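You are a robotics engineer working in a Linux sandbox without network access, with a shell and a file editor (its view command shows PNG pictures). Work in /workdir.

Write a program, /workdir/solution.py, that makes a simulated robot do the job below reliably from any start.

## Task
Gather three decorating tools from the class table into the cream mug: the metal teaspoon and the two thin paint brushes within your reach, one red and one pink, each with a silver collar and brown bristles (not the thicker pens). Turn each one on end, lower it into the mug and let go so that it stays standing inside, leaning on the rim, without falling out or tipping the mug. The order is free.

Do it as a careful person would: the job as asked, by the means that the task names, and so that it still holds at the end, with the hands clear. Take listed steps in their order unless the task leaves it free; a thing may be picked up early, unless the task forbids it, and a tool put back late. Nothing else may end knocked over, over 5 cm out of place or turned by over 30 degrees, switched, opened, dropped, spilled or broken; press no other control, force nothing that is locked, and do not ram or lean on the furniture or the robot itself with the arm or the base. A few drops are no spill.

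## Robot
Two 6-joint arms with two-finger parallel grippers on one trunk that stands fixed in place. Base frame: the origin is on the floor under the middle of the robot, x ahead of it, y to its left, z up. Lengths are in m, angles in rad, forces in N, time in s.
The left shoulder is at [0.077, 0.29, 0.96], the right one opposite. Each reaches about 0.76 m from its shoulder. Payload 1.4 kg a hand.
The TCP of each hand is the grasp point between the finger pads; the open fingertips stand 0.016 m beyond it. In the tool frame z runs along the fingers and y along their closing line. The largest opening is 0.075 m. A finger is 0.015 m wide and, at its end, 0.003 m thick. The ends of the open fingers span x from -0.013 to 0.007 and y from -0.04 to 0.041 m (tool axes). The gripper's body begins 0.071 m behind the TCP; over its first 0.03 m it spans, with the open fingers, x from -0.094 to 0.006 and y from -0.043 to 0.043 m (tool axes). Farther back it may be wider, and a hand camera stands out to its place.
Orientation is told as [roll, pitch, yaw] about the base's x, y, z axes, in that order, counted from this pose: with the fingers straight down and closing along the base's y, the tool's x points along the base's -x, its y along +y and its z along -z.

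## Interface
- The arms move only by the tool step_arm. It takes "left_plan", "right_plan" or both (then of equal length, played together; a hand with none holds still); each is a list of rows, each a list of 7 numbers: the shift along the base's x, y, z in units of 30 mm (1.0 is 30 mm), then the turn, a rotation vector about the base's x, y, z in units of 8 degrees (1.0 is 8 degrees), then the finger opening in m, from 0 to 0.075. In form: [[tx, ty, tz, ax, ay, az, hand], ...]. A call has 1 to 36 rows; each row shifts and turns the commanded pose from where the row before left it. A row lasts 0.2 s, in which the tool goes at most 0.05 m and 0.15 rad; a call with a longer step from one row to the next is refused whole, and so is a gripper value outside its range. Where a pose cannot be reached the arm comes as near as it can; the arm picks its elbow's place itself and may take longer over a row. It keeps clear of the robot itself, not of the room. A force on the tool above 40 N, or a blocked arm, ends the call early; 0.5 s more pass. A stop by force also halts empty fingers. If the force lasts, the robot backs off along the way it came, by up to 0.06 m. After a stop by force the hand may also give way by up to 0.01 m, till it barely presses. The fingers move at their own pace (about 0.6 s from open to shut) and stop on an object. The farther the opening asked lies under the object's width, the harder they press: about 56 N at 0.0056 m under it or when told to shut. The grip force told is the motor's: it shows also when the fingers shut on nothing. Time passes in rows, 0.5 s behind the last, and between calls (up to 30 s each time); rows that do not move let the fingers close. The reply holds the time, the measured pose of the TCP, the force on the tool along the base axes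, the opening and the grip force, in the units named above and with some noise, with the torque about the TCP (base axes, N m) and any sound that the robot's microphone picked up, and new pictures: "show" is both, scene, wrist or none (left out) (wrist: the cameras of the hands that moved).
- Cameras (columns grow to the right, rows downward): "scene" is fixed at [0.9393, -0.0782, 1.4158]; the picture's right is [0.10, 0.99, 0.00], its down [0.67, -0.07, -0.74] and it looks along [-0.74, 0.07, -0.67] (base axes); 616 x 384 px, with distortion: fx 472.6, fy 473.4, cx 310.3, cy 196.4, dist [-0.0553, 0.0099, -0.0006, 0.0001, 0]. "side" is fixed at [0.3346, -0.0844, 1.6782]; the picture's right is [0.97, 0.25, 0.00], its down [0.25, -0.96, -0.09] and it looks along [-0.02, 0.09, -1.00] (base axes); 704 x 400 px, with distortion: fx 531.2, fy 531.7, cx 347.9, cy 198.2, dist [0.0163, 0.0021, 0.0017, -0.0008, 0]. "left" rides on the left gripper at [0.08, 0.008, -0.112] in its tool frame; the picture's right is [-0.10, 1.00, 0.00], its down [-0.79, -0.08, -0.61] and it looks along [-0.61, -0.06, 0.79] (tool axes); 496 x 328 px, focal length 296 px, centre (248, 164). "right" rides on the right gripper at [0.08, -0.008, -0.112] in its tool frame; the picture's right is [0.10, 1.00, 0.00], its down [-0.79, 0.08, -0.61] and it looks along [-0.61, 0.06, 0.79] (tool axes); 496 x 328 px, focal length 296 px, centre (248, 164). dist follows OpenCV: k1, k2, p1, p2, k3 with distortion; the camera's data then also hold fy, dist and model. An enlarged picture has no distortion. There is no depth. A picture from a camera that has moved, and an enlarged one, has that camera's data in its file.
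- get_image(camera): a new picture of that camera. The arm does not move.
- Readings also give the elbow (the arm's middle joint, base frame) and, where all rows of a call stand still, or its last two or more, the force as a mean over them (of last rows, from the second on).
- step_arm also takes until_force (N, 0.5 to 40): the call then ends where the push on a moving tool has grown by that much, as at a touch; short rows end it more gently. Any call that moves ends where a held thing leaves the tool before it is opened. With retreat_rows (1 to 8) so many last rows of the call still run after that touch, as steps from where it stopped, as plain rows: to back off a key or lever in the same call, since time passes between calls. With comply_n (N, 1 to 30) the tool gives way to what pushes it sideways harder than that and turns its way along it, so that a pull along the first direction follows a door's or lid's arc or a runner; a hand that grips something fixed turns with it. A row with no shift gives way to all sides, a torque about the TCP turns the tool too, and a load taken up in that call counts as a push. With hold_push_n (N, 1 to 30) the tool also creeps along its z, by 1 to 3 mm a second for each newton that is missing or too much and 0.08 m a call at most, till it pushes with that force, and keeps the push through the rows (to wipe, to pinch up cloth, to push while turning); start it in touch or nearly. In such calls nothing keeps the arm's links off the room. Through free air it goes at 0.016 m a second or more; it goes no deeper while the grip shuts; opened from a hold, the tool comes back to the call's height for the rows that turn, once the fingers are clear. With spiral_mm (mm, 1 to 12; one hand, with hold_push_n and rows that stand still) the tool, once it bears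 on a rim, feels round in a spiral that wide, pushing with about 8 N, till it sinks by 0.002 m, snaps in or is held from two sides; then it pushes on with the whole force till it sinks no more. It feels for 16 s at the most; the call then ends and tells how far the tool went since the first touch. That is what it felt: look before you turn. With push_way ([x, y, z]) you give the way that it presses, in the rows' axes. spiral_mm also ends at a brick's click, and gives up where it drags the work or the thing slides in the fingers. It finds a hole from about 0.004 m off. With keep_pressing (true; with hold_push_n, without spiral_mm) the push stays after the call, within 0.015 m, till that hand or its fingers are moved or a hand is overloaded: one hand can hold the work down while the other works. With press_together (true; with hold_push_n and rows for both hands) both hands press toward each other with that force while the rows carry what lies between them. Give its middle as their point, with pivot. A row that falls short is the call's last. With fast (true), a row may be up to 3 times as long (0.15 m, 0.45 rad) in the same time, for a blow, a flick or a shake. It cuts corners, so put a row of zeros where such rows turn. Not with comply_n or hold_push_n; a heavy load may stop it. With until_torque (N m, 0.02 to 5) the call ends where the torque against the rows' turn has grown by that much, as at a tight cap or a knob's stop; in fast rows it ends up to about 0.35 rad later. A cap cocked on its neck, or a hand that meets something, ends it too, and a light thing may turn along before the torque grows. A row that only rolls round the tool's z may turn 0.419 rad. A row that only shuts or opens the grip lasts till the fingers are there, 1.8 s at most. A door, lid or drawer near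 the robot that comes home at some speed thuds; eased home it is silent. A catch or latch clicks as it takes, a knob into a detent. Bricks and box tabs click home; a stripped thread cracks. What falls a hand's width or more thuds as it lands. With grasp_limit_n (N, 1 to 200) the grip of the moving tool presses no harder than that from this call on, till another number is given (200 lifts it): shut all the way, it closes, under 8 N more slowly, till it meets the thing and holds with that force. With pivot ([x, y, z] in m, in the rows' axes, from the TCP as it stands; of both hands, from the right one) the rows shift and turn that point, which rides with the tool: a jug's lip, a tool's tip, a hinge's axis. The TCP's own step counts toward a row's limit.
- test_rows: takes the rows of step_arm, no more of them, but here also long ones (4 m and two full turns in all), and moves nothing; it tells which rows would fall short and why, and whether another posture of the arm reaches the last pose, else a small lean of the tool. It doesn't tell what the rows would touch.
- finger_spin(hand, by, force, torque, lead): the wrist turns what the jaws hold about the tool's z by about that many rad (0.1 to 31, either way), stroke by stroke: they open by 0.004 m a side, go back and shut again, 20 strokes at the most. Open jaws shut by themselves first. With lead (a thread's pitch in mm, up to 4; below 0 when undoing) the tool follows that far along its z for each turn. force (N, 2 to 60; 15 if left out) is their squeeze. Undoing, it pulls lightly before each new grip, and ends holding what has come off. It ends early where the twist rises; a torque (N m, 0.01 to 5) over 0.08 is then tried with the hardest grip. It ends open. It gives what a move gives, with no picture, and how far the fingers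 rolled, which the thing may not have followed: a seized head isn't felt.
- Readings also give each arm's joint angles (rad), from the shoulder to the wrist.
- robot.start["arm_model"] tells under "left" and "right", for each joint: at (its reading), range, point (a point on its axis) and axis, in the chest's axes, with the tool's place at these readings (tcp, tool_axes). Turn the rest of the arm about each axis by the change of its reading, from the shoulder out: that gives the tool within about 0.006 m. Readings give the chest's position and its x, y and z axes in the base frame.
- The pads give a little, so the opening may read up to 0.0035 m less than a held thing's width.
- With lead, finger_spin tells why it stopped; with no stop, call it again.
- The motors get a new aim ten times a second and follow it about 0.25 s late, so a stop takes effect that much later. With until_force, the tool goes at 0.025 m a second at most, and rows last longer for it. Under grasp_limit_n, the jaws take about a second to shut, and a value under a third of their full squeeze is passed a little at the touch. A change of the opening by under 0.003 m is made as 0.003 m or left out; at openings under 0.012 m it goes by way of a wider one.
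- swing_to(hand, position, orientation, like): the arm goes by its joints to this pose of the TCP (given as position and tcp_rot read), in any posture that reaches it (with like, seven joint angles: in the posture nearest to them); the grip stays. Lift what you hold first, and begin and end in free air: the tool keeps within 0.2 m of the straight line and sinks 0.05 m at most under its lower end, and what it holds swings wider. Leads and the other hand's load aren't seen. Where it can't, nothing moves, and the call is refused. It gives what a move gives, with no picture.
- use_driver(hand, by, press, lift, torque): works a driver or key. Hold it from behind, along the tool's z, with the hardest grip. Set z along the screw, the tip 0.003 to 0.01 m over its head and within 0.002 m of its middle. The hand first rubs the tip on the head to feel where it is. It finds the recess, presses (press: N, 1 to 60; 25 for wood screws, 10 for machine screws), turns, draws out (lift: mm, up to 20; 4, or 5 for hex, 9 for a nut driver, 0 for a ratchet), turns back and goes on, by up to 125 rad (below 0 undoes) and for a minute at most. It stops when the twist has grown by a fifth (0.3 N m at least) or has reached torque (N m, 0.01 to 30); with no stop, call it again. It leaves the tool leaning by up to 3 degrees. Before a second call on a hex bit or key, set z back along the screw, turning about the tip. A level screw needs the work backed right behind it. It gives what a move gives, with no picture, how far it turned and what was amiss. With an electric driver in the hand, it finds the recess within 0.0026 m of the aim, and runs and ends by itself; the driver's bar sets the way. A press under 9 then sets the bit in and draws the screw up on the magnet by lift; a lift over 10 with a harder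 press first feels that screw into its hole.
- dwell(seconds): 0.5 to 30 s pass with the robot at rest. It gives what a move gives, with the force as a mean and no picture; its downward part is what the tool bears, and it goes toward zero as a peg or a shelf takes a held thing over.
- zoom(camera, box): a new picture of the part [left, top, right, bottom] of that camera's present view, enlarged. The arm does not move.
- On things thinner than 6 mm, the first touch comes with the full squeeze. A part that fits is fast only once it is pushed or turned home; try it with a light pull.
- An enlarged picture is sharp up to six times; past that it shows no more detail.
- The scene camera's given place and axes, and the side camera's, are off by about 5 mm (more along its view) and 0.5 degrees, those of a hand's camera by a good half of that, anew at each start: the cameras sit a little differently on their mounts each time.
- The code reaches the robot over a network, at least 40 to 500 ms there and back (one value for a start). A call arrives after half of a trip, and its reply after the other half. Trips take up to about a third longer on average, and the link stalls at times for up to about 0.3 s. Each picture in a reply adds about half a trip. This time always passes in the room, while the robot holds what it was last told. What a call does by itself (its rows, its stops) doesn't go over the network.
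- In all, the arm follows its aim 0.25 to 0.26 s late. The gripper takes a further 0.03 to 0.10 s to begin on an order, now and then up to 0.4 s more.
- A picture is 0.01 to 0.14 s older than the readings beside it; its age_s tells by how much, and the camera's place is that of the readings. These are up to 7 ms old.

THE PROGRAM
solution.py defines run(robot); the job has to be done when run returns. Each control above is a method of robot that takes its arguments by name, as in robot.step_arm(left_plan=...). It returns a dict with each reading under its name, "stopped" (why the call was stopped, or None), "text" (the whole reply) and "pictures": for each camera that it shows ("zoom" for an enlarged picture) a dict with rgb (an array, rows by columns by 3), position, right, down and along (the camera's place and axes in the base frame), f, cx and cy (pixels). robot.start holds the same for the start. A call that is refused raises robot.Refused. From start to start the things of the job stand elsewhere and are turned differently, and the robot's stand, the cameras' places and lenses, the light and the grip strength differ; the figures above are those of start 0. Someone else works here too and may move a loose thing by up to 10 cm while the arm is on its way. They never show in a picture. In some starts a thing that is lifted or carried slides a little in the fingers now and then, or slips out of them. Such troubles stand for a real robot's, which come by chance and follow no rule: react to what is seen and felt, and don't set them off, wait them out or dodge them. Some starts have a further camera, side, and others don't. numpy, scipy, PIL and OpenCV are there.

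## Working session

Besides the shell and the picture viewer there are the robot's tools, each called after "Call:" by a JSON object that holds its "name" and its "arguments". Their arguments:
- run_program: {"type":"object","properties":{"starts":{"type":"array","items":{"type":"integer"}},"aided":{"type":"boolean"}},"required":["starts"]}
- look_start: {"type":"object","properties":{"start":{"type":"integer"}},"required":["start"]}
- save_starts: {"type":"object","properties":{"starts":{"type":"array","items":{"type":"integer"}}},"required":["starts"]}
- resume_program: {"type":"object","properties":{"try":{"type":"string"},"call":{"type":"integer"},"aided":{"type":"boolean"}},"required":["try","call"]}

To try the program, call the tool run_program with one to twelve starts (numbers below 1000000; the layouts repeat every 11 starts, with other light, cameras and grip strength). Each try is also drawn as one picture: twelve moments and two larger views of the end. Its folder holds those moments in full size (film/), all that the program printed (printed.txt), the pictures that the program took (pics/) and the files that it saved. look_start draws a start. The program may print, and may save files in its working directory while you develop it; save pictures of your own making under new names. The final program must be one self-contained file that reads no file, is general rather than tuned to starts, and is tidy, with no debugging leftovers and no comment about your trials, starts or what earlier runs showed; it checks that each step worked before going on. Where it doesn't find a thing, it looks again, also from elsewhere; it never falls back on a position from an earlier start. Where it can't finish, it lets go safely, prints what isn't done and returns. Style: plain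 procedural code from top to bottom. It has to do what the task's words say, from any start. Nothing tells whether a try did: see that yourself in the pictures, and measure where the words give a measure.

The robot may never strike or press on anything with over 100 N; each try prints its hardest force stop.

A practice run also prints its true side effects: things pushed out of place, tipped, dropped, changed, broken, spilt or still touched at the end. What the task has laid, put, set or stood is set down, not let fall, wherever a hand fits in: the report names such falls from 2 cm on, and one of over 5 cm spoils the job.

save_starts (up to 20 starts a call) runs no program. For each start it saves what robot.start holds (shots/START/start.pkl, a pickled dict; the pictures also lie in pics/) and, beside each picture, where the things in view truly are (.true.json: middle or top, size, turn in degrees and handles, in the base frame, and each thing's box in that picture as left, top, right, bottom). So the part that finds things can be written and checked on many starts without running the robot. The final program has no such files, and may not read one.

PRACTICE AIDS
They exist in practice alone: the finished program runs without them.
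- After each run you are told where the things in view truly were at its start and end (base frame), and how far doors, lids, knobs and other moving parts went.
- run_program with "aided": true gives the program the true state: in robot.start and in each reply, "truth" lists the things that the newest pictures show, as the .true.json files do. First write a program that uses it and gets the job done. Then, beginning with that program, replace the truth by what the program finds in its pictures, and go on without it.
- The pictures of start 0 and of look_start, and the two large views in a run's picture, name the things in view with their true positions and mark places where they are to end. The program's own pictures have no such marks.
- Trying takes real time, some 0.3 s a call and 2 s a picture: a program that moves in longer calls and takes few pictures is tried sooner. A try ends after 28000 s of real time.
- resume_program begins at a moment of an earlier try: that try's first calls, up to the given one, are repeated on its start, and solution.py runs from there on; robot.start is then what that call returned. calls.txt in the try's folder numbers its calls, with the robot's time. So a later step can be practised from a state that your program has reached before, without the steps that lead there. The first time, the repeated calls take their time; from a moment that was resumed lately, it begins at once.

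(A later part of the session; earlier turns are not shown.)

```bash
cd /workdir && cat dev/survey.py && cat dev/record.py && cat feas.py && cat mont.py && ls runs
```

```text
PARK = np.radians([72, 12, 98, 62, 90, 0])
def park(rig, hand):
    goal = PARK * [SIDE[hand], 1, 1, 1, 1, 1]
    q = true_joints(rig, hand)
    return follow(rig, hand, [np.r_[q[0], goal[1:]], goal], 0.045)

def survey(rig):
    full = rig["robot"].start["pictures"]["scene"]
    h, w = full["rgb"].shape[:2]
    rig["survey"] = []
    for x, y in zip(*grid([0, 0.31, 0.62], [0, 0.31, 0.62])):
        rig["survey"].append(zoomed_view(rig, "scene", [x * w, y * h, (x + 0.38) * w, (y + 0.38) * h]))

def viewpoint(rig, hand, spot, roll):
    yaw, tilt, dist = grid(np.radians(np.arange(0, 360, 10)), np.radians([-25, -15, -5, 5, 15, 25]), [0.28, 0.33, 0.38])
    axes = hand_axes(yaw, tilt, 0)
    position = spot - axes @ rig["mount"][hand][0] - dist[:, None] * (axes @ [-0.38, 0, 0.925])
    q = joints_for(hand, position, axes)
    pts = placed(position, axes, hand_points(WIDE_OPEN))
    cost = np.abs(q[:, 5] - roll) + 2 * tilt + 2 * dist + 100 * (joint_room(q) < 0) + 100 * (pts[..., 2].min(1) < 0.88) + 100 * (pts[..., 0].min(1) < 0.2)
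    return q[cost.argmin()] if cost.min() < 50 else None

def run(robot):
    np.set_printoptions(precision=1, suppress=True, linewidth=200)
    rig = make_rig(robot)
    for hand in SIDE: park(rig, hand)
    survey(rig)
    T = {}
    for t in robot.start['truth']:
        if t['name'] in ('paint brush', 'teaspoon', 'mug'): T[{0.136: 'red', 0.156: 'pink', 0.14: 'spoon', 0.116: 'mug'}[t['size'][0]]] = np.r_[t['centre'][:2], TABLE]
    for hand, spot in (('left', (T.get('red', T['mug']) + T.get('pink', T['mug'])) / 2), ('right', T.get('spoon', T['mug']))):
        views = []
        for roll in np.array([-1.5, 0, 1.5]):
            q = viewpoint(rig, hand, spot, roll)
            if q is None: print('no view'); continue
            follow(rig, hand, [q], 0.045)
            v = hand_view(rig, hand); views.append(v)
            t = _time.process_time()
            ok = register(rig, v, True) is not None
            print(hand, ok, round(_time.process_time() - t, 2), 'miss', np.degrees(true_joints(rig, hand) - q), np.degrees(rig['error'][JOINT_ERROR[hand]]), rig['error'][MOUNT_ERROR[hand]] * 1000, rig['error'][:6] * 1000)
        print(register_fingertips(rig, views), rig['error'][MOUNT_ERROR[hand]] * 1000)
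        park(rig, hand)
    for k, c in T.items():
        u, v = project(calibrated(rig, dict(robot.start['pictures']['scene'], camera='scene', given_axes=picture_axes(robot.start['pictures']['scene']))), c + [0, 0, 0.05 * (k == 'mug')])
        u = np.clip(u, 77, 616 - 77); v = np.clip(v, 48, 384 - 48)
        zoomed_view(rig, 'scene', [u - 77, v - 48, u + 77, v + 48])
    _pickle.dump((rig['error'], rig['doubt']), open('cal.pkl', 'wb'))
import pickle as _pickle, traceback as _tb, time as _time
_inner_run = run
LOG = []
class _Rec:
    def __init__(s, robot):
        s._r = robot; s.start = robot.start; s.Refused = robot.Refused
        LOG.append(('start', {}, robot.start))
    def __getattr__(s, name):
        f = getattr(s._r, name)
        def call(**kw):
            r = f(**kw); LOG.append((name, kw, r))
            if r.get('stopped'): print('   [call %d %s stopped: %s]' % (len(LOG) - 1, name, r['stopped']))
            return r
        return call
def run(robot):
    t = _time.process_time()
    try: _inner_run(_Rec(robot))
    finally:
        print('cpu', round(_time.process_time() - t, 1))
        _pickle.dump(LOG, open('log.pkl', 'wb'))
import pickle,numpy as np,json,glob,sys
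from kin import *
def layouts():
    out=[]
    for s in range(11):
        T={}
        for f in glob.glob(f'shots/{s}/pics/*.true.json'):
            for t in json.load(open(f))['things']:
                if t['name'] in('paint brush','teaspoon','mug'): T[{0.136:'red',0.156:'pink',0.14:'spoon',0.116:'mug'}[t['size'][0]]]=t
        L={}
        for k,t in T.items():
            a=np.radians(t['yaw']);u=np.array([np.cos(a),np.sin(a),0]);c=np.array(t['centre'])
            L[k]=(c-0.019*u,u) if k=='mug' else (c,u,t['size'][0])
        out.append(L)
    return out
def ok(q,j4=78,j6=112): return (q[...,2]>24)&(abs(q[...,3])<j4)&(abs(q[...,4]-90)<78)&(abs(q[...,5])<j6)&(q[...,1]<110)
pts=[]
for x,z in[(0.006,z) for z in(0.016,0,-0.015,-0.03,-0.045)]+[(-0.006,0.016),(-0.014,0.008),(-0.022,0),(-0.032,-0.01),(-0.042,-0.02),(-0.051,-0.03),(-0.07,-0.044),(-0.097,-0.051)]:
    t=np.interp(z,[-0.043,-0.009,0.016],[0.027,0.007,0.003])
    pts+=[(x,y,z) for y in(-0.009-t,0,0.009+t)]
pts+=[(x,y,z) for x in(-0.097,-0.06,-0.03,0.006) for y in(-0.046,0,0.046) for z in(-0.056,-0.085)]
pts+=[(0.088,0,-0.108),(0.103,0,-0.123),(0.05,0,-0.12),(0.073,0,-0.123)]
pts=np.array(pts)
def clear(P,R,mug):
    X=P[:,None]+np.einsum('nij,kj->nki',R,pts)
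    r=np.hypot(X[...,0]-mug[0],X[...,1]-mug[1])-0.039;h=X[...,2]-0.827
    return np.where((r>0)&(h>0),np.hypot(r,h),np.maximum(r,h)).min(1),X[...,2].min(1)
def release(side,mug,th,s,ell,amax):
    t=np.radians(th);u=s*np.array([-np.cos(t),0,np.sin(t)]);G=np.array([0.006 if th>0 else -0.006,0,0.016])+0.0035*np.array([-np.sin(t),0,-np.cos(t)])
    dirs=[(0,0)]+[(a,p) for a in(8,16,22,28) if a<=amax for p in range(0,360,20)]
    A,Ps,Sp=np.array([(a,p,k) for a,p in dirs for k in range(0,360,6)],float).T
    F=np.c_[u,[0,1,0],np.cross(u,[0,1,0])]
    D=np.array([[0,0,1.],[0,1,0],[-1,0,0]])
    Rw=Rot.from_rotvec(np.radians(A)[:,None]*np.c_[-np.sin(np.radians(Ps)),np.cos(np.radians(Ps)),0*A])*Rot.from_euler('z',Sp,degrees=True)
    R=Rw.as_matrix()@D@F.T;d=R@u
    bot=np.array([mug[0],mug[1],0.744])+0.044*np.c_[d[:,:2]/-d[:,2:],0*A]
    P=bot-ell*d-R@G;Pe=np.array([mug[0],mug[1],0.84])-ell*d-R@G
    m=ok(ik(P,R,side))&ok(ik(Pe,R,side))
    if not m.any(): return None
    c,z=clear(P[m],R[m],mug);g=(c>0.004)&(z>0.76)
    return (A[m][g].min(),g.sum()) if g.any() else None
def picks(side,c,u,L,mug,d):
    out={}
    for end in(1,-1):
        g=c+end*u*(L/2-d);g[2]=0.7335
        for s in(1,-1):
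            f=-end*s*u;yaw=np.arctan2(f[1],f[0])
            for th in(-20,-10,0,10,20,30,40,45):
                for rho in(0,10,-10,20,-20):
                    R=Rot.from_euler('yxz',[np.radians(-th),np.radians(rho),yaw]).as_matrix()@HOME
                    t=np.radians(th);G=np.array([0.006 if th>0 else -0.006,0,0.016])+0.0035*np.array([-np.sin(t),0,-np.cos(t)])
                    P=np.array([g-R@G,g-R@G+[0,0,0.04]]);RR=np.array([R,R])
                    if ok(ik(P,RR,side)).all() and clear(P,RR,mug)[0].min()>0.008:
                        out[(end,s,th)]=rho;break
    return out
if __name__=='__main__':
  for i,L in enumerate(layouts()):
    mug=L['mug'][0];print('layout',i,mug.round(2)[:2])
    for k in('spoon','red','pink'):
        c,u,ln=L[k];txt=''
        for side in(1,-1):
            pk=picks(side,c,u,ln,mug,0.018);cache={}
            for end in(1,-1):
                for s in(1,-1):
                    l=[]
                    for (e,s2,th),rho in pk.items():
                        if (e,s2)!=(end,s): continue
                        if (th,s) not in cache: cache[th,s]=release(side,mug,th,s,ln-0.018,22)
                        r=cache[th,s]
                        if r: l.append(f'{th}'+(f'r{abs(rho)}' if rho else '')+f'/{r[0]:.0f}')
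                    if l: txt+=f" {'L' if side>0 else 'R'}{'head' if end>0 else 'tail'}{'A' if s>0 else 'B'}[{' '.join(l)}]"
        print('   ',k,txt)
import sys,cv2,numpy as np,os
def mont(files,out,cols=3,w=None):
    ims=[]
    for f in files:
        im=cv2.imread(f) if isinstance(f,str) else f
        if w: im=cv2.resize(im,(w,int(im.shape[0]*w/im.shape[1])),interpolation=cv2.INTER_AREA if w<im.shape[1] else cv2.INTER_CUBIC)
        if isinstance(f,str): cv2.putText(im,os.path.basename(f)[:-4],(3,14),0,0.5,(0,0,255),1)
        ims.append(im)
    h=max(i.shape[0] for i in ims);W=max(i.shape[1] for i in ims)
    while len(ims)%cols: ims.append(np.zeros((h,W,3),np.uint8))
    ims=[np.pad(i,((0,h-i.shape[0]),(0,W-i.shape[1]),(0,0))) for i in ims]
    cv2.imwrite(out,np.vstack([np.hstack(ims[i:i+cols]) for i in range(0,len(ims),cols)]))
if __name__=='__main__':
    mont(sys.argv[4:],sys.argv[1],int(sys.argv[2]),int(sys.argv[3]) or None)
002_start0
003_start0
003_start10
003_start3
004_start0
005_start0
```

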